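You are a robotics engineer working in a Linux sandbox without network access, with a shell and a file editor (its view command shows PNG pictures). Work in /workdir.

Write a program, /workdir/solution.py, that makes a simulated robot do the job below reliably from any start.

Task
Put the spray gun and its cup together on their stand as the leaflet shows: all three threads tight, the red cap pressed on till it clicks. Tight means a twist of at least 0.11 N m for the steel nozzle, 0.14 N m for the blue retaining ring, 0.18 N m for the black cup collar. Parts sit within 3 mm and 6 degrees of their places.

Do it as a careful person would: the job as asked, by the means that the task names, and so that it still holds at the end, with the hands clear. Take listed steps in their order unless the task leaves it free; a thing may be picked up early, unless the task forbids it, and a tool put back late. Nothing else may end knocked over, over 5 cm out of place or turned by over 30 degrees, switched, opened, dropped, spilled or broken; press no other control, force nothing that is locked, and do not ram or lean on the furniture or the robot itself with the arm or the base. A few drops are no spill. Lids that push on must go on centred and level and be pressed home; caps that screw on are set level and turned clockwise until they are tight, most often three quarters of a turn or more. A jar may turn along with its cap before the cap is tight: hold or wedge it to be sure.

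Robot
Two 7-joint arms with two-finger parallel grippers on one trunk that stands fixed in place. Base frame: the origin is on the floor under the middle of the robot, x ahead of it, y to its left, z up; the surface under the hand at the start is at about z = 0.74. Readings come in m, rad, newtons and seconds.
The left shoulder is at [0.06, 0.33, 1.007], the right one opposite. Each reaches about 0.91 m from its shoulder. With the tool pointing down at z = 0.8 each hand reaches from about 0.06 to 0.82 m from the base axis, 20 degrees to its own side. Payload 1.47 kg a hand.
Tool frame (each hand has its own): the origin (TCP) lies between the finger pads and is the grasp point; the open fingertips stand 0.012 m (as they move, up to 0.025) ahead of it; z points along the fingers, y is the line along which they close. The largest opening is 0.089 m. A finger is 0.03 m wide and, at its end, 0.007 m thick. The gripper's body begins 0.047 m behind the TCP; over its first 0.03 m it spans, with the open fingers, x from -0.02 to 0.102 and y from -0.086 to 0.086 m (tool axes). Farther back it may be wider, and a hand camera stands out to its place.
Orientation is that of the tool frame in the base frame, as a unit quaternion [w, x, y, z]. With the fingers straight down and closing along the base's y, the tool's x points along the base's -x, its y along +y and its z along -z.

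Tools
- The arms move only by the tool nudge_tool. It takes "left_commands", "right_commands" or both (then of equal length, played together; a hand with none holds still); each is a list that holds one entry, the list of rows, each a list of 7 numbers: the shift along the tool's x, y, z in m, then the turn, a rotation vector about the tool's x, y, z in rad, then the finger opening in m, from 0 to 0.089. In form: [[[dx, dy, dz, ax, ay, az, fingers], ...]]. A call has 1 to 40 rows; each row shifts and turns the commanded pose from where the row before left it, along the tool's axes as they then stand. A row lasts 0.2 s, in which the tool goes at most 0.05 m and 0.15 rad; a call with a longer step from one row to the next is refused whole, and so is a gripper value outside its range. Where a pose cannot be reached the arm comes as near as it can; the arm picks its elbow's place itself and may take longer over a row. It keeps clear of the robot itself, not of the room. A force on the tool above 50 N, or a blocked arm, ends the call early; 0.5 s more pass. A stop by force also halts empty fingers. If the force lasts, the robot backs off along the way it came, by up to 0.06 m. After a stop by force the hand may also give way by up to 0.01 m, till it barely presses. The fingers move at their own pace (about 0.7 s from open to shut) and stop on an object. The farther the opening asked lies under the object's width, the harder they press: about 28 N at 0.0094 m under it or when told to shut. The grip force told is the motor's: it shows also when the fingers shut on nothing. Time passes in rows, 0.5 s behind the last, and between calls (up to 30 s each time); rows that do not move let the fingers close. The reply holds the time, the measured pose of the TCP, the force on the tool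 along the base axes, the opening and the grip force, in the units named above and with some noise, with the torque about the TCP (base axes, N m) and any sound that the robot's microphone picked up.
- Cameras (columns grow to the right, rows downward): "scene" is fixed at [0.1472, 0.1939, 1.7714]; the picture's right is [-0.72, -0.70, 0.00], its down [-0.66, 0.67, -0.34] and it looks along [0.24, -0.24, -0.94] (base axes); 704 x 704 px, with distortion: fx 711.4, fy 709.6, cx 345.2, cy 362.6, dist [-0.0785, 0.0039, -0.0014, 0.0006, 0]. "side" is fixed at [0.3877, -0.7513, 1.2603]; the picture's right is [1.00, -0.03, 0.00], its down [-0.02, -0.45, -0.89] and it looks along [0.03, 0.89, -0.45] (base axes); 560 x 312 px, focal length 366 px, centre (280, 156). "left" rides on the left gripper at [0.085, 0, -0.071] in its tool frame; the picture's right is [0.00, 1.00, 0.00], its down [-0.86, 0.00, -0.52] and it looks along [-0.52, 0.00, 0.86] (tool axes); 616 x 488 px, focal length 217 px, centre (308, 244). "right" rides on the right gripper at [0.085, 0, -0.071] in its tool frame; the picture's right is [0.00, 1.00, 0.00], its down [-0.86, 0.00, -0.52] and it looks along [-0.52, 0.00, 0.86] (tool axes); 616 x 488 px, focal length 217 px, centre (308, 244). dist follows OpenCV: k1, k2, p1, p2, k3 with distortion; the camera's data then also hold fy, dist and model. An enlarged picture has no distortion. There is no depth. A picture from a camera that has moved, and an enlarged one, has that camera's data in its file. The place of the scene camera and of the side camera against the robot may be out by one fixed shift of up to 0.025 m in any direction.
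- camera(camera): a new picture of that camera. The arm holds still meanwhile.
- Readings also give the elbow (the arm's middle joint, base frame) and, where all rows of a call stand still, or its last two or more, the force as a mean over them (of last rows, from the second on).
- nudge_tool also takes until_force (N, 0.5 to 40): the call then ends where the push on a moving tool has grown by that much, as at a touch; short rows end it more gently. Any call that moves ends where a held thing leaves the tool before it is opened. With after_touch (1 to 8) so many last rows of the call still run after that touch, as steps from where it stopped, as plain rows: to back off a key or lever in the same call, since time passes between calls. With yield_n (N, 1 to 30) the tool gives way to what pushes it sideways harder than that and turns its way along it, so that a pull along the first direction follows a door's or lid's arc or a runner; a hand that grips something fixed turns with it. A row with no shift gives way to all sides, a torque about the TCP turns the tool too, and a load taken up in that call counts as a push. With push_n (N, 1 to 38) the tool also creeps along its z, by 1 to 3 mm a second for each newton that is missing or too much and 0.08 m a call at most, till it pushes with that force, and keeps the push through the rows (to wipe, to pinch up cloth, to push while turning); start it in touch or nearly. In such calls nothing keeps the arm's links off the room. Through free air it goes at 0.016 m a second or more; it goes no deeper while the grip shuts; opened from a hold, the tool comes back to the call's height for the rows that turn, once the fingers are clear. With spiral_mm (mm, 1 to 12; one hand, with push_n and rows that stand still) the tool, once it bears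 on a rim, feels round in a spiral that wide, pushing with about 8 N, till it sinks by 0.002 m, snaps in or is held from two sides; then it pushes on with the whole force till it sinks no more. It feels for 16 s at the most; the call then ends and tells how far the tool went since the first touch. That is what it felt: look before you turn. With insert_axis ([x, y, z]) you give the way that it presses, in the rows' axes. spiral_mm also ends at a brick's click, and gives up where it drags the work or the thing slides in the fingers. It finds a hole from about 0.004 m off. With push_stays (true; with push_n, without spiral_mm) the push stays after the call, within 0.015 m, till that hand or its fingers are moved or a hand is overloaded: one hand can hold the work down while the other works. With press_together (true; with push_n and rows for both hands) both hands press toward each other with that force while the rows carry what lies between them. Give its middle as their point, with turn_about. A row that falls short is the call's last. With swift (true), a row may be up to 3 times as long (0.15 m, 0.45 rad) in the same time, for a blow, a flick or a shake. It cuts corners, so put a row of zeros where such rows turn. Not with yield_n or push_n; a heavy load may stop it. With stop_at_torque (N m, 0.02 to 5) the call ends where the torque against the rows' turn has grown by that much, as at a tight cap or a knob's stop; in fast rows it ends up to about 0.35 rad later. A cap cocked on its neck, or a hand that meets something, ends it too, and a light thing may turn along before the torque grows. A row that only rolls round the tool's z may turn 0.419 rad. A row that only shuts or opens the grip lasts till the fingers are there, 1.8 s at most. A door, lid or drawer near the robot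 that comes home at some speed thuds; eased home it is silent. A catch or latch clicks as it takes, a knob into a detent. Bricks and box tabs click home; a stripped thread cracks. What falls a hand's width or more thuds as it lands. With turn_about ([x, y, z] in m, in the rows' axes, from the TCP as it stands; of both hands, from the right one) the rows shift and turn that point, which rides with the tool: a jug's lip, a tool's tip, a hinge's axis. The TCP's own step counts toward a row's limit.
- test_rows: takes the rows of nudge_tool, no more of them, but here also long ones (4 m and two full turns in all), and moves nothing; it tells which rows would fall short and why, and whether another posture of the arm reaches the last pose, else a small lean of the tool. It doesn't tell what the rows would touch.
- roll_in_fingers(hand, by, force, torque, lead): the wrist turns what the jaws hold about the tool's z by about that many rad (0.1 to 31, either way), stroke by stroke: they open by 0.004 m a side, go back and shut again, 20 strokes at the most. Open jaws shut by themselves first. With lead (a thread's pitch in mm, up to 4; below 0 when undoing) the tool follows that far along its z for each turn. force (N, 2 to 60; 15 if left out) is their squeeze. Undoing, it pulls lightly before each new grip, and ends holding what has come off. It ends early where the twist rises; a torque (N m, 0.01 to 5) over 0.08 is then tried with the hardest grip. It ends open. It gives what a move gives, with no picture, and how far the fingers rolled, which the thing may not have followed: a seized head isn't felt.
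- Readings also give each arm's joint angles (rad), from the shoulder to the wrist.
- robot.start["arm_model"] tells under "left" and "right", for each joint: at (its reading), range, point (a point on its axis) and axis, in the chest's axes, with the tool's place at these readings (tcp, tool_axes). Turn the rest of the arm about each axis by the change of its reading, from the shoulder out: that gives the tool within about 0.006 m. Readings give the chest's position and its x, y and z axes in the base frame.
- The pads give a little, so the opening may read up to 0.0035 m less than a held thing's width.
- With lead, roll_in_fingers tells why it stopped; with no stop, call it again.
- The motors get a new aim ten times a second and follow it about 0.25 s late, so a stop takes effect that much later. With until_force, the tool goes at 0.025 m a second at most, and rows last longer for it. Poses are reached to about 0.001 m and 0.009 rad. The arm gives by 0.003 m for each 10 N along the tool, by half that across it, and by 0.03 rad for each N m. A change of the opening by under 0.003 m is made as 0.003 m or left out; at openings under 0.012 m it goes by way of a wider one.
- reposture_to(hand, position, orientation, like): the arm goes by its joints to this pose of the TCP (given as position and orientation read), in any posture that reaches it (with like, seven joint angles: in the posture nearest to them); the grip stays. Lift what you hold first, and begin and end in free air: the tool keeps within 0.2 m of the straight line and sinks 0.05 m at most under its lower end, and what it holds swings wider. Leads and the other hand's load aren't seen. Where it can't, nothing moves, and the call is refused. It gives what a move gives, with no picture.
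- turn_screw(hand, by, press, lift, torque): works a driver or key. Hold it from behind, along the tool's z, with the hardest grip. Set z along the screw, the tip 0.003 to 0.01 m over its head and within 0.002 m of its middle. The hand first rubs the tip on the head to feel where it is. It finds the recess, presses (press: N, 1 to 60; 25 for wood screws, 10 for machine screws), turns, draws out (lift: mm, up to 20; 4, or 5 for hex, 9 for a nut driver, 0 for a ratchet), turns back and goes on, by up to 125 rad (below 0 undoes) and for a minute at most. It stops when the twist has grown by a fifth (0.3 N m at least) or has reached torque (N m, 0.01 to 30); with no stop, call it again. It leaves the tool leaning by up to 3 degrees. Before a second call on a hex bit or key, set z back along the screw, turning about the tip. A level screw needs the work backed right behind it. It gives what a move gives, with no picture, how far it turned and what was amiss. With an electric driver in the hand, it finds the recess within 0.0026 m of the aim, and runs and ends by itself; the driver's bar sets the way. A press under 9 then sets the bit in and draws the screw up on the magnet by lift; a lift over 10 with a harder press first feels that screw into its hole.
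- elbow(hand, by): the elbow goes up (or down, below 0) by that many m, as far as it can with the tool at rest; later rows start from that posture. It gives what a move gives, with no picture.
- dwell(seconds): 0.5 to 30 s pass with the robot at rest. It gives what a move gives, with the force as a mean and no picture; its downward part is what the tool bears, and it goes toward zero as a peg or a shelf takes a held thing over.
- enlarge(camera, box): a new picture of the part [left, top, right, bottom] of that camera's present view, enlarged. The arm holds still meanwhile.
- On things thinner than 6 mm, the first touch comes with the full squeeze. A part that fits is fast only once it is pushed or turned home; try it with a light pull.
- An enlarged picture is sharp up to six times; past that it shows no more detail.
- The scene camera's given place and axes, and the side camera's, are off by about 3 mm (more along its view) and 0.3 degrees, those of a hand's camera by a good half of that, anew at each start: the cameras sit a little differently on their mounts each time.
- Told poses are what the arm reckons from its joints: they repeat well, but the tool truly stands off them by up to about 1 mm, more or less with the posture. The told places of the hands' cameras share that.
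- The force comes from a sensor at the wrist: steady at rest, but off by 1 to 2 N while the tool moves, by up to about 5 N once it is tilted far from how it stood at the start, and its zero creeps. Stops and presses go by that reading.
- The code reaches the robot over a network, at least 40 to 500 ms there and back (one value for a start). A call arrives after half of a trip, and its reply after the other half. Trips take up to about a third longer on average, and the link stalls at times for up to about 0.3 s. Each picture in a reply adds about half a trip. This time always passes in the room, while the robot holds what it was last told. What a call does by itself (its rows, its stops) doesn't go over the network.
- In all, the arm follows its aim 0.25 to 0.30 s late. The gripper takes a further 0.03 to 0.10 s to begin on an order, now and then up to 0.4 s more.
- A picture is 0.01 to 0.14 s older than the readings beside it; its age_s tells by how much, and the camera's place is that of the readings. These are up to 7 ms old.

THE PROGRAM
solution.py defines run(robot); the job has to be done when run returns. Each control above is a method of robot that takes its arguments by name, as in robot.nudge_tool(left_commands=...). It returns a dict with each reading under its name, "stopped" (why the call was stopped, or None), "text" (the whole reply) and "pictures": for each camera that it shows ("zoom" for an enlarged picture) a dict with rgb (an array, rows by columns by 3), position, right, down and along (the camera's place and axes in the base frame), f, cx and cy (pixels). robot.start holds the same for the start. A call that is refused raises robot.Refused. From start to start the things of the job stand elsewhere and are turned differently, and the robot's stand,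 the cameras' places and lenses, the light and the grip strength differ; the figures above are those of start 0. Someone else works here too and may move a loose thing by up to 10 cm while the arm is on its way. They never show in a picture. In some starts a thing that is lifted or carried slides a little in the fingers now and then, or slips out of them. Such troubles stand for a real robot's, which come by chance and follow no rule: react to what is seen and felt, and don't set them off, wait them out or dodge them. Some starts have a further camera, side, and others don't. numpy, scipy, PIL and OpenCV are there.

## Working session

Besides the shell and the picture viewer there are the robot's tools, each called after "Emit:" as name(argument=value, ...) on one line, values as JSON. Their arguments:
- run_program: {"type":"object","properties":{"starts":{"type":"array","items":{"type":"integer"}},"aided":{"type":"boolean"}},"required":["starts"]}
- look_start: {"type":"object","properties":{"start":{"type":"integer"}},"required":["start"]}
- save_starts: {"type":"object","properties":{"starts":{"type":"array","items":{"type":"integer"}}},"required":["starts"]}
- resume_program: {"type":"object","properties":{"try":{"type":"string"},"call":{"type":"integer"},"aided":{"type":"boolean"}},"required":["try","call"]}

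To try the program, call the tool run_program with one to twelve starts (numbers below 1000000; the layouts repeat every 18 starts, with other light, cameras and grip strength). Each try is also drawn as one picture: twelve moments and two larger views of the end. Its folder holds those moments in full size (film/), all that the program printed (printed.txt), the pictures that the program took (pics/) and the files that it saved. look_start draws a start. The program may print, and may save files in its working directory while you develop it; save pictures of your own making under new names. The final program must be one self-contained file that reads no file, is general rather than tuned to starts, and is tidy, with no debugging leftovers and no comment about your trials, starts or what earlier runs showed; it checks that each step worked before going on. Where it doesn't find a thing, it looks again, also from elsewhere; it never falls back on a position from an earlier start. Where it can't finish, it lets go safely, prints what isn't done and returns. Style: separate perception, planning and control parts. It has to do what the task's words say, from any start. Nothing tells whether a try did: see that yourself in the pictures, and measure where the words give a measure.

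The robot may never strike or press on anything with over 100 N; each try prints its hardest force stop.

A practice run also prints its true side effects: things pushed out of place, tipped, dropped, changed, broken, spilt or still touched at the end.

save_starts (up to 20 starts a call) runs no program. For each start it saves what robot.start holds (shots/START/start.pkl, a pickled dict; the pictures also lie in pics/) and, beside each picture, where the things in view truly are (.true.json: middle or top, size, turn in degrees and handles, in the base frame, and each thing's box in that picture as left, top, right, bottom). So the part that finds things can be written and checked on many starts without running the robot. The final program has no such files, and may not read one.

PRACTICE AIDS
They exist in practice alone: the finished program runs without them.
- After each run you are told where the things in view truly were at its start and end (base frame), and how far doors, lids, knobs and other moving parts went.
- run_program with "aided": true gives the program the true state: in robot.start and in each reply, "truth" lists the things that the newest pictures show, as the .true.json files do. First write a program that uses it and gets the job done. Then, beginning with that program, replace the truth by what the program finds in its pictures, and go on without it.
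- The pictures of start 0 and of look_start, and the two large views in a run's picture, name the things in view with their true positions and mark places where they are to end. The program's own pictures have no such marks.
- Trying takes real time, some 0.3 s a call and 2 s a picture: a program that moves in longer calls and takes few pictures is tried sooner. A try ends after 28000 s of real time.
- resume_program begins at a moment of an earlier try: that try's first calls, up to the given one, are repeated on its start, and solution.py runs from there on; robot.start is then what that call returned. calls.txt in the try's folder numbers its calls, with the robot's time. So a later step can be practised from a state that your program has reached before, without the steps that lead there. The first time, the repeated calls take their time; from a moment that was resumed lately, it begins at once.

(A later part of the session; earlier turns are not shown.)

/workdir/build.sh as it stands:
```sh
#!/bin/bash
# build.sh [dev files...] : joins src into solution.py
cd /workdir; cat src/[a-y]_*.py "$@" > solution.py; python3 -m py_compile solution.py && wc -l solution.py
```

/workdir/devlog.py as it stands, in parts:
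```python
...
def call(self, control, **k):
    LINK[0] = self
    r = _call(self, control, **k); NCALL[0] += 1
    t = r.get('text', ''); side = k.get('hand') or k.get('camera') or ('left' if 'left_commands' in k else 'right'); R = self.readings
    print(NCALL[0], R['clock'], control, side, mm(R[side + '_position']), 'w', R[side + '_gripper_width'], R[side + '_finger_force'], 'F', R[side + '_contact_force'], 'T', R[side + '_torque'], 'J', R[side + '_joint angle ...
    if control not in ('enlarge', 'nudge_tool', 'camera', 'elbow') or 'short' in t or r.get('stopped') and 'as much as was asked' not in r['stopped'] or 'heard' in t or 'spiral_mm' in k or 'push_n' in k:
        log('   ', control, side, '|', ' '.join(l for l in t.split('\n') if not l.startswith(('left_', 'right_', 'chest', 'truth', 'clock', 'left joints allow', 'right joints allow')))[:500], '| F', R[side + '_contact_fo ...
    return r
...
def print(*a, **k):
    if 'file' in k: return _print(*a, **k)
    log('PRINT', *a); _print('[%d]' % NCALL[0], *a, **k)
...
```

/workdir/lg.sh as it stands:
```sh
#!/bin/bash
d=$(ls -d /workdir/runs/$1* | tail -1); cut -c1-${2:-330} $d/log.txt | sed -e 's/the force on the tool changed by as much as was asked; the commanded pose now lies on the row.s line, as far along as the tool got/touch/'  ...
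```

Emit:
run_program(starts=[130,131,132,133], aided=true)

```text
start 130: the program crashed; ended at 96 s after 55 calls; force stops 0; side effects: none; picture: runs/028_start130/film.png
truly, at the start (base frame, m): needle spring middle [0.396, -0.202, 0.752], turned 66.0 degrees; paint needle middle [0.414, 0.135, 0.775], turned -89.0 degrees; white gasket middle [0.415, 0.08, 0.757], turned -89.0 degrees; black baffle ring middle [0.331, -0.035, 0.744], turned 128.0 degrees; brass air cap middle [0.424, -0.246, 0.758], turned -49.0 degrees; grey outer cup middle [0.363, 0.272, 0.772], turned 129.0 degrees; white cup liner middle [0.614, 0.33, 0.769], turned -76.0 degrees; green strainer middle [0.603, 0.083, 0.751], turned -60.0 degrees; yellow cup lid middle [0.336, 0.041, 0.758], turned 68.0 degrees; steel nozzle middle [0.445, -0.006, 0.752], turned 177.0 degrees; blue retaining ring middle [0.516, -0.176, 0.753], turned 58.0 degrees; black cup collar middle [0.632, 0.197, 0.748], turned -137.0 degrees; red spout cap middle [0.588, -0.223, 0.748], turned 38.0 degrees; parts block middle [0.414, 0.13, 0.748], turned -89.0 degrees; green thumb nut middle [0.523, -0.474, 0.748], turned 90.0 degrees; steel washer middle [0.59, -0.472, 0.757], turned 90.0 degrees
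truly, at the end (base frame, m): needle spring middle [0.408, -0.204, 0.745], turned 80.0 degrees; paint needle middle [0.414, 0.135, 0.775], turned -89.0 degrees; white gasket middle [0.415, 0.08, 0.757], turned -89.0 degrees; black baffle ring middle [0.331, -0.035, 0.744], turned 128.0 degrees; brass air cap middle [0.424, -0.246, 0.758], turned -49.0 degrees; grey outer cup middle [0.363, 0.272, 0.772], turned 129.0 degrees; white cup liner middle [0.614, 0.33, 0.769], turned -76.0 degrees; green strainer middle [0.603, 0.083, 0.751], turned -60.0 degrees; yellow cup lid middle [0.336, 0.041, 0.758], turned 68.0 degrees; steel nozzle middle [0.445, -0.006, 0.752], turned 177.0 degrees; blue retaining ring middle [0.516, -0.176, 0.753], turned 58.0 degrees; black cup collar middle [0.632, 0.197, 0.748], turned -137.0 degrees; red spout cap middle [0.588, -0.223, 0.748], turned 38.0 degrees; green thumb nut middle [0.523, -0.474, 0.748], turned 90.0 degrees; white mailer right inner wall middle [0.437, 0.519, 0.741], turned to 0.0 degrees (shut 90.0, open 0.0); white mailer right front ear middle [0.358, 0.583, 0.741], turned to -0.0 degrees (shut 90.0, open 0.0)
truly, parts that move: white mailer right inner wall turns from 90 (shut) to 0 (open) degrees: 0 at the start, 0 to 0 on the way, 0 at the end; white mailer right front ear turns from 90 (shut) to 0 (open) degrees: -0 at the start, -0 to -0 on the way, -0 at the end; white mailer right wall top turns from 90 (shut) to 0 (open) degrees: 0 at the start, 0 to 0 on the way, 0 at the end
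Traceback (most recent call last):
  File "solution.py", line 2180, in run
    job.link.call('camera', camera='scene'); t = truth_of(part)
    ~~~~~~~~~~~~~^^^^^^^^^^^^^^^^^^^^^^^^^^
  File "solution.py", line 2035, in call
    print(NCALL[0], R['clock'], control, side, mm(R[side + '_position']), 'w', R[side + '_gripper_width'], R[side + '_finger_force'], 'F', R[side + '_contact_force'], 'T', R[side + '_torque'], 'J', R[side + '_joint angles'], file=TRACE, flush=True)
                                                  ~^^^^^^^^^^^^^^^^^^^^
KeyError: 'scene_position'

start 131: the program crashed; ended at 92 s after 56 calls; force stops 0; side effects: none; picture: runs/028_start131/film.png
truly, at the start (base frame, m): needle spring middle [0.391, 0.145, 0.752], turned -83.0 degrees; paint needle middle [0.368, 0.017, 0.775], turned -105.0 degrees; white gasket middle [0.354, -0.036, 0.757], turned -105.0 degrees; black baffle ring middle [0.344, -0.217, 0.744], turned 71.0 degrees; brass air cap middle [0.412, -0.196, 0.758], turned 150.0 degrees; grey outer cup middle [0.567, 0.208, 0.772], turned -11.0 degrees; white cup liner middle [0.46, 0.23, 0.769], turned -64.0 degrees; green strainer middle [0.307, 0.156, 0.751], turned -21.0 degrees; yellow cup lid middle [0.453, 0.338, 0.758], turned 158.0 degrees; steel nozzle middle [0.54, -0.256, 0.752], turned 48.0 degrees; blue retaining ring middle [0.6, -0.208, 0.753], turned 115.0 degrees; black cup collar middle [0.593, 0.313, 0.748], turned -161.0 degrees; red spout cap middle [0.647, -0.103, 0.748], turned 42.0 degrees; parts block middle [0.367, 0.012, 0.748], turned -105.0 degrees
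truly, at the end (base frame, m): needle spring middle [0.405, 0.128, 0.745], turned 40.0 degrees; paint needle middle [0.368, 0.017, 0.775], turned -105.0 degrees; white gasket middle [0.354, -0.036, 0.757], turned -105.0 degrees; black baffle ring middle [0.344, -0.217, 0.744], turned 71.0 degrees; brass air cap middle [0.412, -0.196, 0.758], turned 150.0 degrees; grey outer cup middle [0.567, 0.208, 0.772], turned -11.0 degrees; white cup liner middle [0.46, 0.23, 0.769], turned -64.0 degrees; green strainer middle [0.307, 0.156, 0.751], turned -21.0 degrees; yellow cup lid middle [0.453, 0.338, 0.758], turned 158.0 degrees; steel nozzle middle [0.54, -0.256, 0.752], turned 48.0 degrees; blue retaining ring middle [0.6, -0.208, 0.753], turned 115.0 degrees; black cup collar middle [0.593, 0.313, 0.748], turned -161.0 degrees; red spout cap middle [0.647, -0.103, 0.748], turned 42.0 degrees; parts block middle [0.367, 0.012, 0.748], turned -105.0 degrees; white mailer right inner wall middle [0.437, 0.469, 0.741], turned to 0.0 degrees (shut 90.0, open 0.0); green thumb nut middle [0.523, -0.524, 0.748], turned 90.0 degrees
truly, parts that move: white mailer right front ear turns from 90 (shut) to 0 (open) degrees: -0 at the start, -0 to -0 on the way, -0 at the end; white mailer right inner wall turns from 90 (shut) to 0 (open) degrees: 0 at the start, 0 to 0 on the way, 0 at the end; white mailer right wall top turns from 90 (shut) to 0 (open) degrees: 0 at the start, 0 to 0 on the way, 0 at the end
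Traceback (most recent call last):
  File "solution.py", line 2180, in run
    job.link.call('camera', camera='scene'); t = truth_of(part)
    ~~~~~~~~~~~~~^^^^^^^^^^^^^^^^^^^^^^^^^^
  File "solution.py", line 2035, in call
    print(NCALL[0], R['clock'], control, side, mm(R[side + '_position']), 'w', R[side + '_gripper_width'], R[side + '_finger_force'], 'F', R[side + '_contact_force'], 'T', R[side + '_torque'], 'J', R[side + '_joint angles'], file=TRACE, flush=True)
                                                  ~^^^^^^^^^^^^^^^^^^^^
KeyError: 'scene_position'

start 132: the program crashed; ended at 110 s after 61 calls; force stops 0; side effects: none; picture: runs/028_start132/film.png
truly, at the start (base frame, m): needle spring middle [0.479, -0.062, 0.752], turned 15.0 degrees; paint needle middle [0.501, 0.058, 0.775], turned -81.0 degrees; white gasket middle [0.51, 0.003, 0.757], turned -81.0 degrees; black baffle ring middle [0.726, -0.109, 0.744], turned 4.0 degrees; brass air cap middle [0.414, 0.075, 0.758], turned 51.0 degrees; grey outer cup middle [0.438, 0.209, 0.772], turned 11.0 degrees; white cup liner middle [0.505, 0.329, 0.769], turned 38.0 degrees; green strainer middle [0.559, 0.208, 0.751], turned -22.0 degrees; yellow cup lid middle [0.612, 0.342, 0.758], turned 147.0 degrees; steel nozzle middle [0.476, -0.192, 0.752], turned 72.0 degrees; blue retaining ring middle [0.775, 0.093, 0.753], turned 98.0 degrees; black cup collar middle [0.751, -0.003, 0.748], turned 42.0 degrees; red spout cap middle [0.431, -0.031, 0.748], turned 33.0 degrees; parts block middle [0.502, 0.053, 0.748], turned -81.0 degrees
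truly, at the end (base frame, m): needle spring middle [0.476, -0.054, 0.745], turned 17.0 degrees; paint needle middle [0.501, 0.058, 0.775], turned -81.0 degrees; white gasket middle [0.51, 0.003, 0.757], turned -81.0 degrees; black baffle ring middle [0.726, -0.109, 0.744], turned 4.0 degrees; brass air cap middle [0.414, 0.075, 0.758], turned 51.0 degrees; grey outer cup middle [0.438, 0.209, 0.772], turned 11.0 degrees; white cup liner middle [0.505, 0.329, 0.769], turned 38.0 degrees; green strainer middle [0.559, 0.208, 0.751], turned -22.0 degrees; yellow cup lid middle [0.612, 0.342, 0.758], turned 147.0 degrees; steel nozzle middle [0.476, -0.192, 0.752], turned 72.0 degrees; blue retaining ring middle [0.775, 0.093, 0.753], turned 98.0 degrees; black cup collar middle [0.751, -0.003, 0.748], turned 42.0 degrees; red spout cap middle [0.431, -0.031, 0.748], turned 33.0 degrees; parts block middle [0.502, 0.053, 0.748], turned -81.0 degrees; white mailer right front ear middle [0.458, 0.533, 0.741], turned to -0.0 degrees (shut 90.0, open 0.0); white mailer right inner wall middle [0.537, 0.469, 0.741], turned to 0.0 degrees (shut 90.0, open 0.0)
truly, parts that move: white mailer right front ear turns from 90 (shut) to 0 (open) degrees: -0 at the start, -0 to -0 on the way, -0 at the end; white mailer right inner wall turns from 90 (shut) to 0 (open) degrees: 0 at the start, 0 to 0 on the way, 0 at the end; white mailer right wall top turns from 90 (shut) to 0 (open) degrees: 0 at the start, 0 to 0 on the way, 0 at the end
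Traceback (most recent call last):
  File "solution.py", line 2180, in run
    job.link.call('camera', camera='scene'); t = truth_of(part)
    ~~~~~~~~~~~~~^^^^^^^^^^^^^^^^^^^^^^^^^^
  File "solution.py", line 2035, in call
    print(NCALL[0], R['clock'], control, side, mm(R[side + '_position']), 'w', R[side + '_gripper_width'], R[side + '_finger_force'], 'F', R[side + '_contact_force'], 'T', R[side + '_torque'], 'J', R[side + '_joint angles'], file=TRACE, flush=True)
                                                  ~^^^^^^^^^^^^^^^^^^^^
KeyError: 'scene_position'

start 133: the program crashed; ended at 129 s after 69 calls; force stops 0; side effects: none; picture: runs/028_start133/film.png
truly, at the start (base frame, m): needle spring middle [0.376, -0.171, 0.752], turned -174.0 degrees; paint needle middle [0.389, 0.063, 0.775], turned -75.0 degrees; white gasket middle [0.404, 0.01, 0.757], turned -75.0 degrees; black baffle ring middle [0.312, 0.141, 0.744], turned -7.0 degrees; brass air cap middle [0.529, -0.261, 0.758], turned -67.0 degrees; grey outer cup middle [0.622, 0.176, 0.772], turned -2.0 degrees; white cup liner middle [0.398, 0.184, 0.769], turned -161.0 degrees; green strainer middle [0.522, 0.176, 0.751], turned 5.0 degrees; yellow cup lid middle [0.346, -0.076, 0.758], turned 137.0 degrees; steel nozzle middle [0.537, -0.208, 0.752], turned 173.0 degrees; blue retaining ring middle [0.653, -0.299, 0.753], turned 100.0 degrees; black cup collar middle [0.635, -0.02, 0.748], turned 12.0 degrees; red spout cap middle [0.346, -0.267, 0.748], turned 110.0 degrees; parts block middle [0.39, 0.058, 0.748], turned -75.0 degrees
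truly, at the end (base frame, m): needle spring middle [0.369, -0.187, 0.745], turned 159.0 degrees; paint needle middle [0.389, 0.063, 0.775], turned -75.0 degrees; white gasket middle [0.404, 0.01, 0.757], turned -75.0 degrees; black baffle ring middle [0.312, 0.141, 0.744], turned -7.0 degrees; brass air cap middle [0.529, -0.261, 0.758], turned -67.0 degrees; grey outer cup middle [0.622, 0.176, 0.772], turned -2.0 degrees; white cup liner middle [0.398, 0.184, 0.769], turned -161.0 degrees; green strainer middle [0.522, 0.176, 0.751], turned 5.0 degrees; yellow cup lid middle [0.346, -0.076, 0.758], turned 137.0 degrees; steel nozzle middle [0.537, -0.208, 0.752], turned 173.0 degrees; blue retaining ring middle [0.653, -0.299, 0.753], turned 100.0 degrees; black cup collar middle [0.635, -0.02, 0.748], turned 12.0 degrees; red spout cap middle [0.346, -0.267, 0.748], turned 110.0 degrees; parts block middle [0.39, 0.058, 0.748], turned -75.0 degrees; white mailer right front ear middle [0.358, 0.483, 0.741], turned to -0.0 degrees (shut 90.0, open 0.0); white mailer right inner wall middle [0.437, 0.419, 0.741], turned to 0.0 degrees (shut 90.0, open 0.0)
truly, parts that move: white mailer right front ear turns from 90 (shut) to 0 (open) degrees: -0 at the start, -0 to -0 on the way, -0 at the end; white mailer right inner wall turns from 90 (shut) to 0 (open) degrees: 0 at the start, 0 to 0 on the way, 0 at the end; white mailer right wall top turns from 90 (shut) to 0 (open) degrees: 0 at the start, 0 to 0 on the way, 0 at the end
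Traceback (most recent call last):
  File "solution.py", line 2180, in run
    job.link.call('camera', camera='scene'); t = truth_of(part)
    ~~~~~~~~~~~~~^^^^^^^^^^^^^^^^^^^^^^^^^^
  File "solution.py", line 2035, in call
    print(NCALL[0], R['clock'], control, side, mm(R[side + '_position']), 'w', R[side + '_gripper_width'], R[side + '_finger_force'], 'F', R[side + '_contact_force'], 'T', R[side + '_torque'], 'J', R[side + '_joint angles'], file=TRACE, flush=True)
                                                  ~^^^^^^^^^^^^^^^^^^^^
KeyError: 'scene_position'
```

```bash
cd /workdir && sed -i "s/else 'right'); R = self.readings/else 'right'); R = self.readings; side = 'left' if side == 'scene' else side/" devlog.py && ./build.sh devlog.py ex11.py
```

```text
2196 solution.py
```

Emit:
run_program(starts=[130,131,132,133], aided=true)

```text
start 130: the program crashed; ended at 608 s after 268 calls; force stops 0; side effects: none; picture: runs/029_start130/film.png
truly, at the start (base frame, m): needle spring middle [0.396, -0.202, 0.752], turned 66.0 degrees; paint needle middle [0.414, 0.135, 0.775], turned -89.0 degrees; white gasket middle [0.415, 0.08, 0.757], turned -89.0 degrees; black baffle ring middle [0.331, -0.035, 0.744], turned 128.0 degrees; brass air cap middle [0.424, -0.246, 0.758], turned -49.0 degrees; grey outer cup middle [0.363, 0.272, 0.772], turned 129.0 degrees; white cup liner middle [0.614, 0.33, 0.769], turned -76.0 degrees; green strainer middle [0.603, 0.083, 0.751], turned -60.0 degrees; yellow cup lid middle [0.336, 0.041, 0.758], turned 68.0 degrees; steel nozzle middle [0.445, -0.006, 0.752], turned 177.0 degrees; blue retaining ring middle [0.516, -0.176, 0.753], turned 58.0 degrees; black cup collar middle [0.632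, 0.197, 0.748], turned -137.0 degrees; red spout cap middle [0.588, -0.223, 0.748], turned 38.0 degrees; parts block middle [0.414, 0.13, 0.748], turned -89.0 degrees; green thumb nut middle [0.523, -0.474, 0.748], turned 90.0 degrees; steel washer middle [0.59, -0.472, 0.757], turned 90.0 degrees
truly, at the end (base frame, m): needle spring middle [0.632, 0.0, 0.752], turned 126.0 degrees; paint needle middle [0.652, -0.082, 0.769], turned 113.0 degrees; white gasket middle [0.414, 0.08, 0.757], turned -89.0 degrees; black baffle ring middle [0.331, -0.035, 0.744], turned 128.0 degrees; brass air cap middle [0.424, -0.246, 0.758], turned -49.0 degrees; grey outer cup middle [0.363, 0.272, 0.772], turned 129.0 degrees; white cup liner middle [0.614, 0.33, 0.769], turned -76.0 degrees; green strainer middle [0.603, 0.083, 0.751], turned -60.0 degrees; yellow cup lid middle [0.336, 0.041, 0.758], turned 68.0 degrees; steel nozzle middle [0.445, -0.006, 0.752], turned 177.0 degrees; blue retaining ring middle [0.747, -0.267, 0.761], turned 26.0 degrees; black cup collar middle [0.632, 0.197, 0.748], turned -137.0 degrees; red spout cap middle [0.657, -0.241, 0.748], turned 37.0 degrees; white mailer right inner wall middle [0.437, 0.519, 0.741], turned to 0.0 degrees (shut 90.0, open 0.0); parts block middle [0.414, 0.13, 0.748], turned -89.0 degrees; white mailer right wall top middle [0.437, 0.548, 0.741], turned to 0.0 degrees (shut 90.0, open 0.0)
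truly, parts that move: white mailer right inner wall turns from 90 (shut) to 0 (open) degrees: 0 at the start, 0 to 0 on the way, 0 at the end; white mailer right front ear turns from 90 (shut) to 0 (open) degrees: -0 at the start, -0 to -0 on the way, -0 at the end; white mailer right wall top turns from 90 (shut) to 0 (open) degrees: 0 at the start, 0 to 0 on the way, 0 at the end
[73] Trying again: the right arm fell short by 0.005 m.
[90] Trying again: the right arm fell short by 0.004 m.
[133] Trying again: the right arm fell short by 0.003 m.
[170] RESULT needle spring 90 -> 0
[243] RESULT paint needle 90 -> 0
[264] FAILED blue retaining ring 89 the left arm fell short by 0.173 m
Traceback (most recent call last):
  File "solution.py", line 2185, in run
    job.recover(part, False)
    ~~~~~~~~~~~^^^^^^^^^^^^^
  File "solution.py", line 1787, in recover
    self.survey()
    ~~~~~~~~~~~^^
  File "solution.py", line 1551, in survey
    self.bench.survey(self.overviews(), [part for part in LEAFLET_ORDER if not self.bench.is_on_stand(part)])
                      ~~~~~~~~~~~~~~^^
  File "solution.py", line 1517, in overviews
    self.cross(arm, Pose(SURVEY_PLACES[arm.side], TOOL_DOWN).shifted(shift))
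    ~~~~~~~~~~^^^^^^^^^^^^^^^^^^^^^^^^^^^^^^^^^^^^^^^^^^^^^^^^^^^^^^^^^^^^^^
  File "solution.py", line 1498, in cross
    arm.move(*over, goal)
    ~~~~~~~~^^^^^^^^^^^^^
  File "solution.py", line 1408, in move
    raise Trouble(f"the {self.side} arm fell short by {norm(miss.origin):.3f} m")
<run_path>.Trouble: the left arm fell short by 0.173 m

During handling of the above exception, another exception occurred:

Traceback (most recent call last):
  File "solution.py", line 2193, in run
    job.survey()
    ~~~~~~~~~~^^
  File "solution.py", line 1551, in survey
    self.bench.survey(self.overviews(), [part for part in LEAFLET_ORDER if not self.bench.is_on_stand(part)])
                      ~~~~~~~~~~~~~~^^
  File "solution.py", line 1517, in overviews
    self.cross(arm, Pose(SURVEY_PLACES[arm.side], TOOL_DOWN).shifted(shift))
    ~~~~~~~~~~^^^^^^^^^^^^^^^^^^^^^^^^^^^^^^^^^^^^^^^^^^^^^^^^^^^^^^^^^^^^^^
  File "solution.py", line 1498, in cross
    arm.move(*over, goal)
    ~~~~~~~~^^^^^^^^^^^^^
  File "solution.py", line 1408, in move
    raise Trouble(f"the {self.side} arm fell short by {norm(miss.origin):.3f} m")
<run_path>.Trouble: the left arm fell short by 0.175 m

start 131: the program crashed; ended at 497 s after 224 calls; force stops 0; side effects: none; picture: runs/029_start131/film.png
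truly, at the start (base frame, m): needle spring middle [0.391, 0.145, 0.752], turned -83.0 degrees; paint needle middle [0.368, 0.017, 0.775], turned -105.0 degrees; white gasket middle [0.354, -0.036, 0.757], turned -105.0 degrees; black baffle ring middle [0.344, -0.217, 0.744], turned 71.0 degrees; brass air cap middle [0.412, -0.196, 0.758], turned 150.0 degrees; grey outer cup middle [0.567, 0.208, 0.772], turned -11.0 degrees; white cup liner middle [0.46, 0.23, 0.769], turned -64.0 degrees; green strainer middle [0.307, 0.156, 0.751], turned -21.0 degrees; yellow cup lid middle [0.453, 0.338, 0.758], turned 158.0 degrees; steel nozzle middle [0.54, -0.256, 0.752], turned 48.0 degrees; blue retaining ring middle [0.6, -0.208, 0.753], turned 115.0 degrees; black cup collar middle [0.593, 0.313, 0.748], turned -161.0 degrees; red spout cap middle [0.647, -0.103, 0.748], turned 42.0 degrees; parts block middle [0.367, 0.012, 0.748], turned -105.0 degrees
truly, at the end (base frame, m): 
truly, parts that move: white mailer right front ear turns from 90 (shut) to 0 (open) degrees: -0 at the start, -0 to -0 on the way, -0 at the end; white mailer right inner wall turns from 90 (shut) to 0 (open) degrees: 0 at the start, 0 to 0 on the way, 0 at the end; white mailer right wall top turns from 90 (shut) to 0 (open) degrees: 0 at the start, 0 to 0 on the way, 0 at the end
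hort by 0.127 m.
[206] Trying again: the left arm fell short by 0.049 m.
[212] Trying again: the left arm fell short by 0.039 m.
[216] Trying again: the left arm fell short by 0.041 m.
[220] FAILED paint needle None the left arm fell short by 0.086 m
Traceback (most recent call last):
  File "solution.py", line 2189, in run
    persist(back, lambda again: job.recover(part, again))
    ~~~~~~~^^^^^^^^^^^^^^^^^^^^^^^^^^^^^^^^^^^^^^^^^^^^^^
  File "solution.py", line 1755, in persist
    recover(attempt > 1)
    ~~~~~~~^^^^^^^^^^^^^
  File "solution.py", line 2189, in <lambda>
    persist(back, lambda again: job.recover(part, again))
                                ~~~~~~~~~~~^^^^^^^^^^^^^
  File "solution.py", line 1787, in recover
    self.survey()
    ~~~~~~~~~~~^^
  File "solution.py", line 1551, in survey
    self.bench.survey(self.overviews(), [part for part in LEAFLET_ORDER if not self.bench.is_on_stand(part)])
                      ~~~~~~~~~~~~~~^^
  File "solution.py", line 1517, in overviews
    self.cross(arm, Pose(SURVEY_PLACES[arm.side], TOOL_DOWN).shifted(shift))
    ~~~~~~~~~~^^^^^^^^^^^^^^^^^^^^^^^^^^^^^^^^^^^^^^^^^^^^^^^^^^^^^^^^^^^^^^
  File "solution.py", line 1498, in cross
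    arm.move(*over, goal)
    ~~~~~~~~^^^^^^^^^^^^^
  File "solution.py", line 1408, in move
    raise Trouble(f"the {self.side} arm fell short by {norm(miss.origin):.3f} m")
<run_path>.Trouble: the left arm fell short by 0.086 m

During handling of the above exception, another exception occurred:

Traceback (most recent call last):
  File "solution.py", line 2193, in run
    job.survey()
    ~~~~~~~~~~^^
  File "solution.py", line 1551, in survey
    self.bench.survey(self.overviews(), [part for part in LEAFLET_ORDER if not self.bench.is_on_stand(part)])
                      ~~~~~~~~~~~~~~^^
  File "solution.py", line 1517, in overviews
    self.cross(arm, Pose(SURVEY_PLACES[arm.side], TOOL_DOWN).shifted(shift))
    ~~~~~~~~~~^^^^^^^^^^^^^^^^^^^^^^^^^^^^^^^^^^^^^^^^^^^^^^^^^^^^^^^^^^^^^^
  File "solution.py", line 1498, in cross
    arm.move(*over, goal)
    ~~~~~~~~^^^^^^^^^^^^^
  File "solution.py", line 1408, in move
    raise Trouble(f"the {self.side} arm fell short by {norm(miss.origin):.3f} m")
<run_path>.Trouble: the left arm fell short by 0.038 m

start 132: the program ran to its end; ended at 2077 s after 730 calls; force stops 0; side effects: none; picture: runs/029_start132/film.png
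truly, at the start (base frame, m): needle spring middle [0.479, -0.062, 0.752], turned 15.0 degrees; paint needle middle [0.501, 0.058, 0.775], turned -81.0 degrees; white gasket middle [0.51, 0.003, 0.757], turned -81.0 degrees; black baffle ring middle [0.726, -0.109, 0.744], turned 4.0 degrees; brass air cap middle [0.414, 0.075, 0.758], turned 51.0 degrees; grey outer cup middle [0.438, 0.209, 0.772], turned 11.0 degrees; white cup liner middle [0.505, 0.329, 0.769], turned 38.0 degrees; green strainer middle [0.559, 0.208, 0.751], turned -22.0 degrees; yellow cup lid middle [0.612, 0.342, 0.758], turned 147.0 degrees; steel nozzle middle [0.476, -0.192, 0.752], turned 72.0 degrees; blue retaining ring middle [0.775, 0.093, 0.753], turned 98.0 degrees; black cup collar middle [0.751, -0.003, 0.748], turned 42.0 degrees; red spout cap middle [0.431, -0.031, 0.748], turned 33.0 degrees; parts block middle [0.502, 0.053, 0.748], turned -81.0 degrees
truly, at the end (base frame, m): needle spring middle [0.514, -0.09, 0.752], turned -136.0 degrees; paint needle middle [0.692, -0.212, 0.769], turned 133.0 degrees; white gasket middle [0.561, 0.03, 0.741], turned 90.0 degrees; black baffle ring middle [0.726, -0.109, 0.744], turned 4.0 degrees; brass air cap middle [0.414, 0.075, 0.758], turned 51.0 degrees; grey outer cup middle [0.438, 0.209, 0.772], turned 11.0 degrees; white cup liner middle [0.478, 0.555, 0.771], turned 12.0 degrees; green strainer middle [0.613, 0.232, 0.751], turned -20.0 degrees; yellow cup lid middle [0.612, 0.342, 0.758], turned 147.0 degrees; steel nozzle middle [0.476, -0.192, 0.752], turned 72.0 degrees; blue retaining ring middle [0.775, 0.093, 0.753], turned 98.0 degrees; black cup collar middle [0.751, -0.003, 0.748], turned 42.0 degrees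; red spout cap middle [0.431, -0.031, 0.748], turned 33.0 degrees; white mailer right front ear middle [0.458, 0.533, 0.741], turned to -0.0 degrees (shut 90.0, open 0.0); white mailer right inner wall middle [0.537, 0.469, 0.741], turned to 0.2 degrees (shut 90.0, open 0.0); white mailer right wall top middle [0.537, 0.498, 0.741], turned to 0.3 degrees (shut 90.0, open 0.0)
truly, parts that move: white mailer right front ear turns from 90 (shut) to 0 (open) degrees: -0 at the start, -0 to -0 on the way, -0 at the end; white mailer right inner wall turns from 90 (shut) to 0 (open) degrees: 0 at the start, 0 to 0.2 on the way, 0.2 at the end; white mailer right wall top turns from 90 (shut) to 0 (open) degrees: 0 at the start, 0 to 0.3 on the way, 0.3 at the end; white mailer right outer wall turns from 90 (shut) to 0 (open) degrees: -0 at the start, -0 to -0 on the way, -0 at the end
[121] RESULT needle spring 90 -> 0
[196] RESULT paint needle 90 -> 0
[244] Trying again: the fingers did not close on the white gasket.
[270] Trying again: the fingers did not close on the white gasket.
[304] Trying again: the fingers did not close on the white gasket.
[339] Trying again: the fingers did not close on the white gasket.
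[368] Trying again: the fingers did not close on the white gasket.
[406] Trying again: the fingers did not close on the white gasket.
[442] FAILED white gasket 0 the fingers did not close on the white gasket
[524] Trying again: the fingers did not close on the fallen white cup liner.
[548] Trying again: there is no room for the fingers at the white cup liner.
[571] Trying again: there is no room for the fingers at the white cup liner.
[593] Trying again: the white cup liner was not found.
[620] Trying again: the fingers did not close on the fallen white cup liner.
[642] Trying again: there is no room for the fingers at the white cup liner.
[663] FAILED white cup liner 0 there is no room for the fingers at the white cup liner
[727] RESULT green strainer 0 -> 0

start 133: the program ran to its end; ended at 1213 s after 467 calls; force stops 0; side effects: none; picture: runs/029_start133/film.png
truly, at the start (base frame, m): needle spring middle [0.376, -0.171, 0.752], turned -174.0 degrees; paint needle middle [0.389, 0.063, 0.775], turned -75.0 degrees; white gasket middle [0.404, 0.01, 0.757], turned -75.0 degrees; black baffle ring middle [0.312, 0.141, 0.744], turned -7.0 degrees; brass air cap middle [0.529, -0.261, 0.758], turned -67.0 degrees; grey outer cup middle [0.622, 0.176, 0.772], turned -2.0 degrees; white cup liner middle [0.398, 0.184, 0.769], turned -161.0 degrees; green strainer middle [0.522, 0.176, 0.751], turned 5.0 degrees; yellow cup lid middle [0.346, -0.076, 0.758], turned 137.0 degrees; steel nozzle middle [0.537, -0.208, 0.752], turned 173.0 degrees; blue retaining ring middle [0.653, -0.299, 0.753], turned 100.0 degrees; black cup collar middle [0.635, -0.02, 0.748], turned 12.0 degrees; red spout cap middle [0.346, -0.267, 0.748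], turned 110.0 degrees; parts block middle [0.39, 0.058, 0.748], turned -75.0 degrees
truly, at the end (base frame, m): needle spring middle [0.632, -0.121, 0.752], turned -107.0 degrees; paint needle middle [0.394, -0.181, 0.769], turned -78.0 degrees; white gasket middle [0.404, 0.01, 0.757], turned -75.0 degrees; black baffle ring middle [0.633, 0.082, 0.744], turned -7.0 degrees; brass air cap middle [0.529, -0.261, 0.758], turned -67.0 degrees; grey outer cup middle [0.613, 0.264, 0.772], turned -118.0 degrees; white cup liner middle [0.398, 0.184, 0.769], turned -161.0 degrees; green strainer middle [0.522, 0.176, 0.751], turned 5.0 degrees; yellow cup lid middle [0.346, -0.076, 0.758], turned 137.0 degrees; steel nozzle middle [0.494, 0.265, 0.752], turned 165.0 degrees; blue retaining ring middle [0.653, -0.299, 0.753], turned 100.0 degrees; black cup collar middle [0.635, -0.02, 0.748], turned 12.0 degrees; red spout cap middle [0.346, -0.267, 0.748], turned 110.0 degrees; white mailer right front ear middle [0.358, 0.483, 0.741], turned to -0.0 degrees (shut 90.0, open 0.0); white mailer right inner wall middle [0.437, 0.419, 0.741], turned to 0.0 degrees (shut 90.0, open 0.0); white mailer right wall top middle [0.437, 0.448, 0.741], turned to 0.0 degrees (shut 90.0, open 0.0)
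truly, parts that move: white mailer right front ear turns from 90 (shut) to 0 (open) degrees: -0 at the start, -0 to -0 on the way, -0 at the end; white mailer right inner wall turns from 90 (shut) to 0 (open) degrees: 0 at the start, 0 to 0 on the way, 0 at the end; white mailer right wall top turns from 90 (shut) to 0 (open) degrees: 0 at the start, 0 to 0 on the way, 0 at the end; white mailer right lid wing turns from 90 (shut) to 0 (open) degrees: 0 at the start, 0 to 0 on the way, 0 at the end; white mailer right back ear turns from 90 (shut) to 0 (open) degrees: 0 at the start, 0 to 0 on the way, 0 at the end
[137] RESULT needle spring 90 -> 0
[208] RESULT paint needle 90 -> 0
[258] RESULT black baffle ring 0 -> 0
[306] Trying again: the right arm was stopped: stopped in row 4 (right hand): the held thing left the tool; the commanded pose is now the measured one.
[347] Trying again: the right arm was stopped: stopped in row 11 (right hand): the held thing left the tool; the commanded pose is now the measured one.
[403] RESULT steel nozzle 90 -> 0
[465] RESULT grey outer cup 90 -> 0
```

```bash
cd /workdir; ./lg.sh 029_start130 210 | grep -v -E "calibrate|survey: |measure" | cut -c1-260 | head -70
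```

```text
[40] plan needle spring [396.2, -199.3, 740.0] right roll 4.7 lean 0 aside 0 room 21 t 58.7
[52]     right | heard: thud | F [-0.1, 0.5, 0.0]
[53]     dwell right |  | F [0.2, 0.6, -0.2]
[54] DROP needle spring from [395.6, -202.2, 919.9] -> ([408.0, -197.0, 745.0], 'tilt', 90)
[71]     right | right hand out of reach, approached as far as the arm can: row 8 (row 8: joint 1 at its end (1 is at the shoulder); short by 0.008 m and 0.017 rad) | F [-0.2, 0.9, -0.9]
[72]     right | right hand out of reach, approached as far as the arm can: row 1 (row 1: joint 1 at its end (1 is at the shoulder); short by 0.006 m and 0.017 rad) | F [0.1, 0.2, -0.2]
[73]     right | right hand out of reach, approached as far as the arm can: row 1 (row 1: joint 1 at its end (1 is at the shoulder); short by 0.006 m and 0.017 rad) | F [0.1, 0.3, -0.1]
[73] PRINT Trying again: the right arm fell short by 0.005 m.
[88]     right | right hand out of reach, approached as far as the arm can: row 7 (row 7: joint 1 at its end (1 is at the shoulder); short by 0.008 m and 0.017 rad) | F [-0.2, 1.1, -0.4]
[89]     right | right hand out of reach, approached as far as the arm can: row 1 (row 1: joint 1 at its end (1 is at the shoulder); short by 0.005 m and 0.017 rad) | F [-0.2, 0.6, -0.1]
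[90]     right | right hand out of reach, approached as far as the arm can: row 1 (row 1: joint 1 at its end (1 is at the shoulder); short by 0.004 m and 0.017 rad) | F [0.0, 0.5, 0.1]
[90] PRINT Trying again: the right arm fell short by 0.004 m.
[111]   anyhow needle spring v105 v108 v111 at [414.8, -192.9, 740.0] score 0.24 sup 0.32 tilt 89 mid [408.3, -195.3, 744.6] true ([-0.3, -1.7, 0.4], 90)
[111]   pinch right roll 3.1 lean 29 slope 0 w 9.0 bite 2.5 cost 3.6 release 59 stands True [419.7, -190.9, 770.3] cpu 4
[121]   held v121 w 0.0092 true ([-0.2, 0.6, 0.7], 89)
[121] plan needle spring [651.4, 0.2, 740.0] right roll 3.1 lean 0 aside 0 room 22 t 272.2
[128]   set aside v128 [651.3, -0.2, 784.6] [ 2.52 -1.2  -2.    1.97  0.23 -0.01 -1.58] true ([653.0, 0.0, 752.0], 0)
[128] plan needle spring [651.8, 0.3, 740.0] right roll 2.5 lean 0 aside 0 room 45 t 289.5
[131]     right | right hand out of reach, approached as far as the arm can: row 9 (row 9: joint 1 at its end (1 is at the shoulder); short by 0.002 m and 0.087 rad) | F [-0.4, 0.6, 0.0]
[132]     right | right hand out of reach, approached as far as the arm can: row 1 (row 1: joint 1 at its end (1 is at the shoulder); short by 0.002 m and 0.087 rad) | F [0.4, 0.1, 0.0]
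[133]     right | right hand out of reach, approached as far as the arm can: row 1 (row 1: joint 1 at its end (1 is at the shoulder); short by 0.003 m and 0.087 rad) | F [-0.2, 0.5, -0.4]
[133] PRINT Trying again: the right arm fell short by 0.003 m.
[152]   anyhow needle spring v148 v150 v152 at [649.5, 0.5, 740.0] score 0.29 sup 0.60 tilt 0 mid [654.1, 0.5, 752.0] true ([-1.1, -0.5, 0.0], 0)
[152] plan needle spring [654.1, 0.5, 740.0] left roll 1.3 lean 0 aside 0 room 47 t 338.5
[165]   held v165 w 0.0092 true ([-1.2, -0.2, 0.1], 0)
[165] plan needle spring [631.6, 0.3, 740.0] left roll 1.3 lean 0 aside 0 room 34 t 384.7
[170]   set aside v170 [632.7, 0.4, 783.9] [ 0.83  0.87 -0.48  1.27  0.41  1.09  1.62] true ([632.0, 0.0, 752.0], 0)
[170] PRINT RESULT needle spring 90 -> 0
[170] plan paint needle [414.3, 136.1, 746.0] left roll 1.3 lean 0 aside 0 room 4 t 394.4
[183]     left | heard: thud | F [0.2, 0.3, -0.3]
[184]     dwell right |  | F [-0.2, 0.7, -0.3]
[185] DROP paint needle from [415.3, 132.0, 920.4] -> ([407.0, 213.0, 760.0], 'tilt', 90)
[207]   anyhow paint needle v202 v205 v207 at [407.5, 215.8, 740.0] score 0.53 sup 0.49 tilt 91 mid [408.1, 213.6, 760.6] true ([-1.1, -0.6, -0.6], 90)
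[207]   pinch left roll 1.3 lean 24 slope 0 w 9.0 bite 2.6 cost 3.0 release 67 stands True [408.0, 211.8, 785.9] cpu 3
[217]   held v217 w 0.0092 true ([-0.9, -1.0, 0.9], 90)
[217] plan paint needle [413.2, -120.6, 740.0] right roll 0.4 lean 0 aside 0 room 56 t 513.8
[224]   set aside v224 [413.7, -120.3, 819.1] [-0.85 -1.16  2.    2.51  0.25 -0.55  1.12] true ([415.0, -121.0, 769.0], 0)
[224] plan paint needle [413.8, -120.7, 740.0] right roll 0.4 lean 0 aside 0 room 56 t 531.2
[238]   held v238 w 0.0092 true ([-0.4, -1.0, -0.5], 0)
[238] plan paint needle [651.2, -80.8, 740.0] right roll 1.3 lean 0 aside 0 room 35 t 557.5
[243]   set aside v243 [652.3, -81.6, 819.9] [ 0.24  0.7   0.22  1.37 -0.16  1.09 -2.66] true ([652.0, -82.0, 769.0], 0)
[243] PRINT RESULT paint needle 90 -> 0
[243] plan blue retaining ring [516.0, -175.2, 740.0] right roll 1.1 lean 0 aside 0 room 20 t 568.3
[256]     right | heard: thud | F [0.3, 0.3, 0.1]
[257]     dwell right |  | F [0.3, 0.1, 0.0]
[258] DROP blue retaining ring from [528.5, -186.3, 878.9] -> ([747.0, -267.0, 761.0], 'tilt', 89)
[262]     left | left hand out of reach, approached as far as the arm can: row 12 (row 12: joint 6, 7 at its end (1 is at the shoulder); short by 0.007 m and 0.105 rad) | F [0.4, 0.4, 0.3]
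[263]     left | left hand out of reach, approached as far as the arm can: row 1 (row 1: joint 6, 7 at its end (1 is at the shoulder); short by 0.007 m and 0.105 rad) | F [0.2, 0.5, 0.3]
[264]     left | left hand out of reach, approached as far as the arm can: row 1 (row 1: joint 6, 7 at its end (1 is at the shoulder); short by 0.007 m and 0.105 rad) | F [0.1, 0.5, 0.3]
[264] PRINT FAILED blue retaining ring 89 the left arm fell short by 0.173 m
[266]     left | left hand out of reach, approached as far as the arm can: row 1 (row 1: joint 6, 7 at its end (1 is at the shoulder); short by 0.007 m and 0.105 rad) | F [0.3, 0.4, 0.1]
[267]     left | left hand out of reach, approached as far as the arm can: row 1 (row 1: joint 6, 7 at its end (1 is at the shoulder); short by 0.007 m and 0.105 rad) | F [0.3, 0.6, 0.1]
[268]     left | left hand out of reach, approached as far as the arm can: row 1 (row 1: joint 6, 7 at its end (1 is at the shoulder); short by 0.007 m and 0.105 rad) | F [0.0, 0.6, 0.1]
```

```bash
cd /workdir && python3 - <<'E'
import pickle,numpy as np
np.set_printoptions(precision=3,suppress=True,linewidth=200)
st=pickle.load(open('shots/0/start.pkl','rb'))
for h in('left','right'):
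    m=st['arm_model'][h];print(h,m.keys())
    for k in m: print(' ',k,np.array(m[k]).tolist())
E
awk '$3!="enlarge"' runs/029_start130/trace.txt | sed -e 's/ w .* J / J /' | awk '($1>=50 && $1<=73) || ($1>=112 && $1<=133) || ($1>=217 && $1<=228) || ($1>=243 && $1<=263)' | cut -c1-130
```

```text
left dict_keys(['at', 'range', 'point', 'axis', 'slides', 'tcp', 'tool_axes'])
  at [1.15803, -0.4407, -0.4482, 1.9422, -0.18588, 1.60169, -2.39965]
  range [[-3.05433, 3.05433], [-2.02458, 2.05949], [-3.05433, 3.05433], [-0.05236, 3.15905], [-3.05433, 3.05433], [-1.65806, 3.10669], [-3.05433, 3.05433]]
  point [[0.06, 0.33, 0.0], [0.06, 0.33, 0.0], [0.0099, 0.4445, 0.265], [0.0479, 0.4144, 0.2852], [0.3082, 0.1951, 0.3716], [0.3082, 0.1951, 0.3716], [0.3642, 0.1438, 0.2745]]
  axis [[0.0, 0.0, -1.0], [0.916, 0.4011, 0.0], [0.1711, -0.3907, -0.9045], [0.6683, 0.7206, -0.1849], [-0.7367, 0.6755, -0.03], [0.6758, 0.737, -0.0001], [0.0007, -0.0005, 1.0]]
  slides [False, False, False, False, False, False, False]
  tcp [0.364, 0.1439, 0.1247]
  tool_axes [[-1.0, 0.0002, 0.0007], [0.0002, 1.0, 0.0005], [-0.0007, 0.0005, -1.0]]
right dict_keys(['at', 'range', 'point', 'axis', 'slides', 'tcp', 'tool_axes'])
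  at [1.0273, -0.46775, -0.37437, 2.1122, -0.16685, 1.47061, -2.43508]
  range [[-3.05433, 3.05433], [-2.02458, 2.05949], [-3.05433, 3.05433], [-0.05236, 3.15905], [-3.05433, 3.05433], [-1.65806, 3.10669], [-3.05433, 3.05433]]
  point [[0.06, -0.33, 0.0], [0.06, -0.33, 0.0], [-0.0083, -0.4431, 0.2615], [0.0307, -0.4157, 0.2836], [0.304, -0.1991, 0.3252], [0.304, -0.1991, 0.3252], [0.3618, -0.1498, 0.2282]]
  axis [[0.0, 0.0, 1.0], [-0.8559, 0.5171, 0.0], [-0.2332, -0.3859, 0.8926], [-0.6278, 0.7607, 0.1649], [0.7566, 0.6462, -0.1004], [-0.6495, 0.7604, -0.0003], [-0.0001, -0.0005, -1.0]]
  slides [False, False, False, False, False, False, False]
  tcp [0.3617, -0.1499, 0.0784]
  tool_axes [[-1.0, -0.0004, 0.0001], [-0.0004, 1.0, -0.0005], [-0.0001, -0.0005, -1.0]]
50 90.7 nudge_tool right [395.4, -202.5, 966.9] J [1.124, -0.49, -0.674, 2.403, -0.326, 1.15, 1.881]
51 92.0 nudge_tool right [395.6, -202.6, 955.0] J [1.121, -0.475, -0.682, 2.428, -0.326, 1.112, 1.878]
52 93.6 nudge_tool right [395.6, -202.6, 955.0] J [1.121, -0.475, -0.682, 2.428, -0.326, 1.112, 1.878]
53 95.8 dwell right [395.6, -202.6, 955.0] J [1.121, -0.475, -0.682, 2.428, -0.326, 1.112, 1.878]
54 95.8 camera left [330.2, 420.0, 1079.6] J [0.29, -0.738, -0.4, 2.283, -0.265, 1.559, 2.854]
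55 97.2 elbow right [395.7, -202.6, 955.0] J [0.969, -0.429, -0.552, 2.431, -0.248, 1.091, 1.81]
56 105.8 nudge_tool right [491.1, -138.6, 1150.9] J [2.26, -0.478, -1.407, 1.459, -0.483, 1.747, -2.365]
57 106.9 elbow left [330.3, 419.8, 1079.8] J [0.168, -0.709, -0.325, 2.286, -0.209, 1.539, 2.787]
58 115.6 nudge_tool left [455.4, 263.0, 1136.2] J [1.735, -0.731, -0.99, 1.754, -0.609, 1.798, -1.117]
59 119.0 nudge_tool left [489.7, 220.2, 1150.9] J [2.159, -0.862, -1.079, 1.532, -0.808, 1.962, -2.25]
68 138.9 elbow left [489.8, 219.1, 1150.8] J [1.227, -0.129, -0.888, 1.599, -0.101, 1.625, -2.81]
69 141.4 nudge_tool left [329.0, 420.2, 1080.4] J [0.688, -0.904, -0.6, 2.264, -0.464, 1.67, -2.183]
70 142.8 elbow right [490.9, -138.7, 1151.0] J [2.208, -0.148, -1.66, 1.482, -0.154, 1.648, -2.611]
71 145.2 nudge_tool right [689.2, -84.8, 961.2] J [3.056, -1.215, -1.592, 0.792, -1.297, 1.799, -1.597]
72 146.2 nudge_tool right [690.5, -86.1, 960.3] J [3.058, -1.215, -1.597, 0.785, -1.297, 1.799, -1.593]
73 147.1 nudge_tool right [691.5, -85.6, 959.5] J [3.065, -1.216, -1.6, 0.778, -1.299, 1.798, -1.597]
112 256.3 elbow right [414.8, -193.4, 956.6] J [2.705, 0.394, -2.409, 2.358, 0.291, 1.1, 1.696]
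113 262.5 nudge_tool right [419.3, -190.4, 805.8] J [2.735, -0.534, -2.293, 2.028, -0.353, 1.309, 0.295]
114 263.6 nudge_tool right [420.6, -191.5, 790.9] J [2.744, -0.571, -2.307, 2.03, -0.382, 1.281, 0.312]
115 264.7 nudge_tool right [419.0, -191.0, 789.9] J [2.721, -0.583, -2.283, 2.035, -0.398, 1.283, 0.326]
116 265.9 nudge_tool right [420.0, -190.6, 789.8] J [2.724, -0.586, -2.283, 2.03, -0.4, 1.285, 0.328]
117 267.0 nudge_tool right [419.8, -190.6, 791.0] J [2.723, -0.585, -2.281, 2.03, -0.398, 1.286, 0.326]
118 269.3 nudge_tool right [419.9, -190.8, 770.1] J [2.733, -0.634, -2.302, 2.033, -0.433, 1.248, 0.342]
119 270.9 nudge_tool right [419.9, -190.8, 770.1] J [2.733, -0.634, -2.302, 2.033, -0.433, 1.248, 0.342]
120 272.2 nudge_tool right [418.6, -191.5, 806.0] J [2.702, -0.545, -2.257, 2.035, -0.374, 1.309, 0.312]
122 275.2 nudge_tool right [418.7, -191.4, 957.9] J [2.566, -0.283, -2.094, 1.861, -0.175, 1.653, 0.182]
123 276.5 elbow right [418.5, -191.4, 957.7] J [2.889, -0.194, -2.468, 1.864, -0.087, 1.639, 0.091]
124 282.5 nudge_tool right [642.4, -22.2, 791.5] J [2.538, -1.255, -2.014, 1.957, 0.236, -0.044, -1.628]
125 286.4 nudge_tool right [642.4, -23.3, 765.5] J [2.546, -1.321, -2.035, 1.925, 0.201, -0.04, -1.658]
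126 288.0 nudge_tool right [642.4, -23.4, 765.6] J [2.546, -1.321, -2.037, 1.925, 0.201, -0.04, -1.656]
127 289.5 nudge_tool right [642.0, -23.8, 809.2] J [2.525, -1.204, -2.004, 1.969, 0.23, -0.01, -1.585]
129 291.9 nudge_tool right [642.7, -22.8, 957.5] J [2.431, -0.852, -1.864, 1.988, 0.346, 0.173, -1.386]
130 293.8 elbow right [643.0, -23.2, 957.5] J [2.937, -0.435, -2.522, 1.881, 1.302, 0.543, -1.972]
131 296.4 nudge_tool right [651.0, -1.4, 965.7] J [3.056, -1.107, -1.751, 0.991, -1.058, 1.588, -0.305]
132 297.4 nudge_tool right [651.2, -2.1, 966.0] J [3.063, -1.19, -1.597, 0.962, -1.216, 1.679, -0.281]
133 298.3 nudge_tool right [651.1, -2.0, 965.6] J [3.065, -1.19, -1.599, 0.962, -1.216, 1.679, -0.281]
218 516.1 nudge_tool left [408.3, 211.6, 959.3] J [0.408, -0.382, -0.286, 2.484, 0.375, 1.016, 1.47]
219 517.1 elbow left [408.3, 211.6, 959.2] J [0.408, -0.382, -0.286, 2.484, 0.375, 1.016, 1.468]
220 524.4 nudge_tool left [390.5, -109.4, 792.1] J [-0.895, -1.312, 2.107, 2.445, 0.321, -0.588, 1.197]
221 528.2 nudge_tool left [391.4, -110.0, 768.1] J [-0.909, -1.389, 2.15, 2.403, 0.37, -0.595, 1.227]
222 529.7 nudge_tool left [391.4, -110.0, 768.2] J [-0.909, -1.388, 2.15, 2.403, 0.368, -0.595, 1.227]
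223 531.2 nudge_tool left [391.3, -109.6, 846.4] J [-0.846, -1.162, 1.995, 2.508, 0.248, -0.553, 1.119]
225 533.3 nudge_tool left [390.9, -109.9, 957.9] J [-0.651, -0.897, 1.681, 2.557, 0.126, -0.382, 0.929]
226 535.5 elbow left [390.8, -109.9, 958.1] J [-1.302, -0.391, 2.594, 2.372, 1.094, -0.764, -0.3]
227 540.9 nudge_tool left [330.3, 419.8, 1079.9] J [-1.714, 0.721, 2.121, 1.939, 2.538, -1.625, -1.836]
228 542.1 elbow right [330.4, -420.2, 1081.2] J [-0.14, -0.66, -0.12, 2.283, -0.08, 1.52, -2.634]
244 570.5 nudge_tool right [652.5, -82.1, 956.6] J [0.244, 0.639, 0.237, 1.192, -0.147, 1.325, -2.674]
245 573.0 nudge_tool right [515.5, -174.2, 960.4] J [0.171, 0.049, 0.161, 2.002, -0.007, 1.094, -2.044]
247 575.6 nudge_tool right [515.9, -174.3, 805.3] J [0.173, 0.291, 0.157, 2.185, -0.066, 0.672, -2.012]
249 579.0 nudge_tool right [516.4, -174.5, 768.6] J [0.225, 0.374, 0.101, 2.194, -0.061, 0.578, -2.009]
250 580.1 nudge_tool right [516.4, -174.5, 768.7] J [0.23, 0.37, 0.098, 2.204, -0.073, 0.564, -2.004]
251 581.2 nudge_tool right [516.0, -174.7, 768.4] J [0.232, 0.374, 0.096, 2.196, -0.073, 0.578, -1.995]
252 583.3 nudge_tool right [515.9, -174.2, 768.7] J [0.229, 0.372, 0.099, 2.196, -0.068, 0.578, -2.002]
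254 586.2 nudge_tool right [516.2, -175.0, 960.1] J [0.197, 0.049, 0.134, 2.004, -0.009, 1.091, -2.046]
255 588.5 nudge_tool right [516.1, -174.6, 902.0] J [0.318, 0.052, 0.218, 2.279, -0.869, 0.836, -1.234]
256 590.1 nudge_tool right [516.2, -174.7, 902.0] J [0.318, 0.052, 0.218, 2.278, -0.869, 0.836, -1.234]
257 592.3 dwell right [516.2, -174.7, 902.1] J [0.318, 0.052, 0.218, 2.278, -0.869, 0.836, -1.234]
258 592.3 camera left [330.2, 419.8, 1079.8] J [-1.714, 0.724, 2.121, 1.941, 2.538, -1.627, -1.834]
259 594.1 nudge_tool right [516.5, -174.7, 956.4] J [0.321, -0.042, 0.227, 2.231, -0.761, 0.929, -1.37]
260 597.7 nudge_tool right [490.2, -140.1, 1150.2] J [0.318, 0.021, 0.099, 1.487, -0.003, 1.639, -2.724]
261 599.4 elbow left [330.5, 419.6, 1079.7] J [-2.443, 0.236, 2.318, 1.88, 2.962, -1.428, -2.428]
262 602.5 nudge_tool left [384.3, 351.8, 1103.1] J [-1.311, 0.613, 1.909, 1.702, 2.566, -1.655, -3.061]
263 603.4 nudge_tool left [384.6, 350.3, 1102.4] J [-1.314, 0.614, 1.92, 1.71, 2.559, -1.649, -3.068]
```

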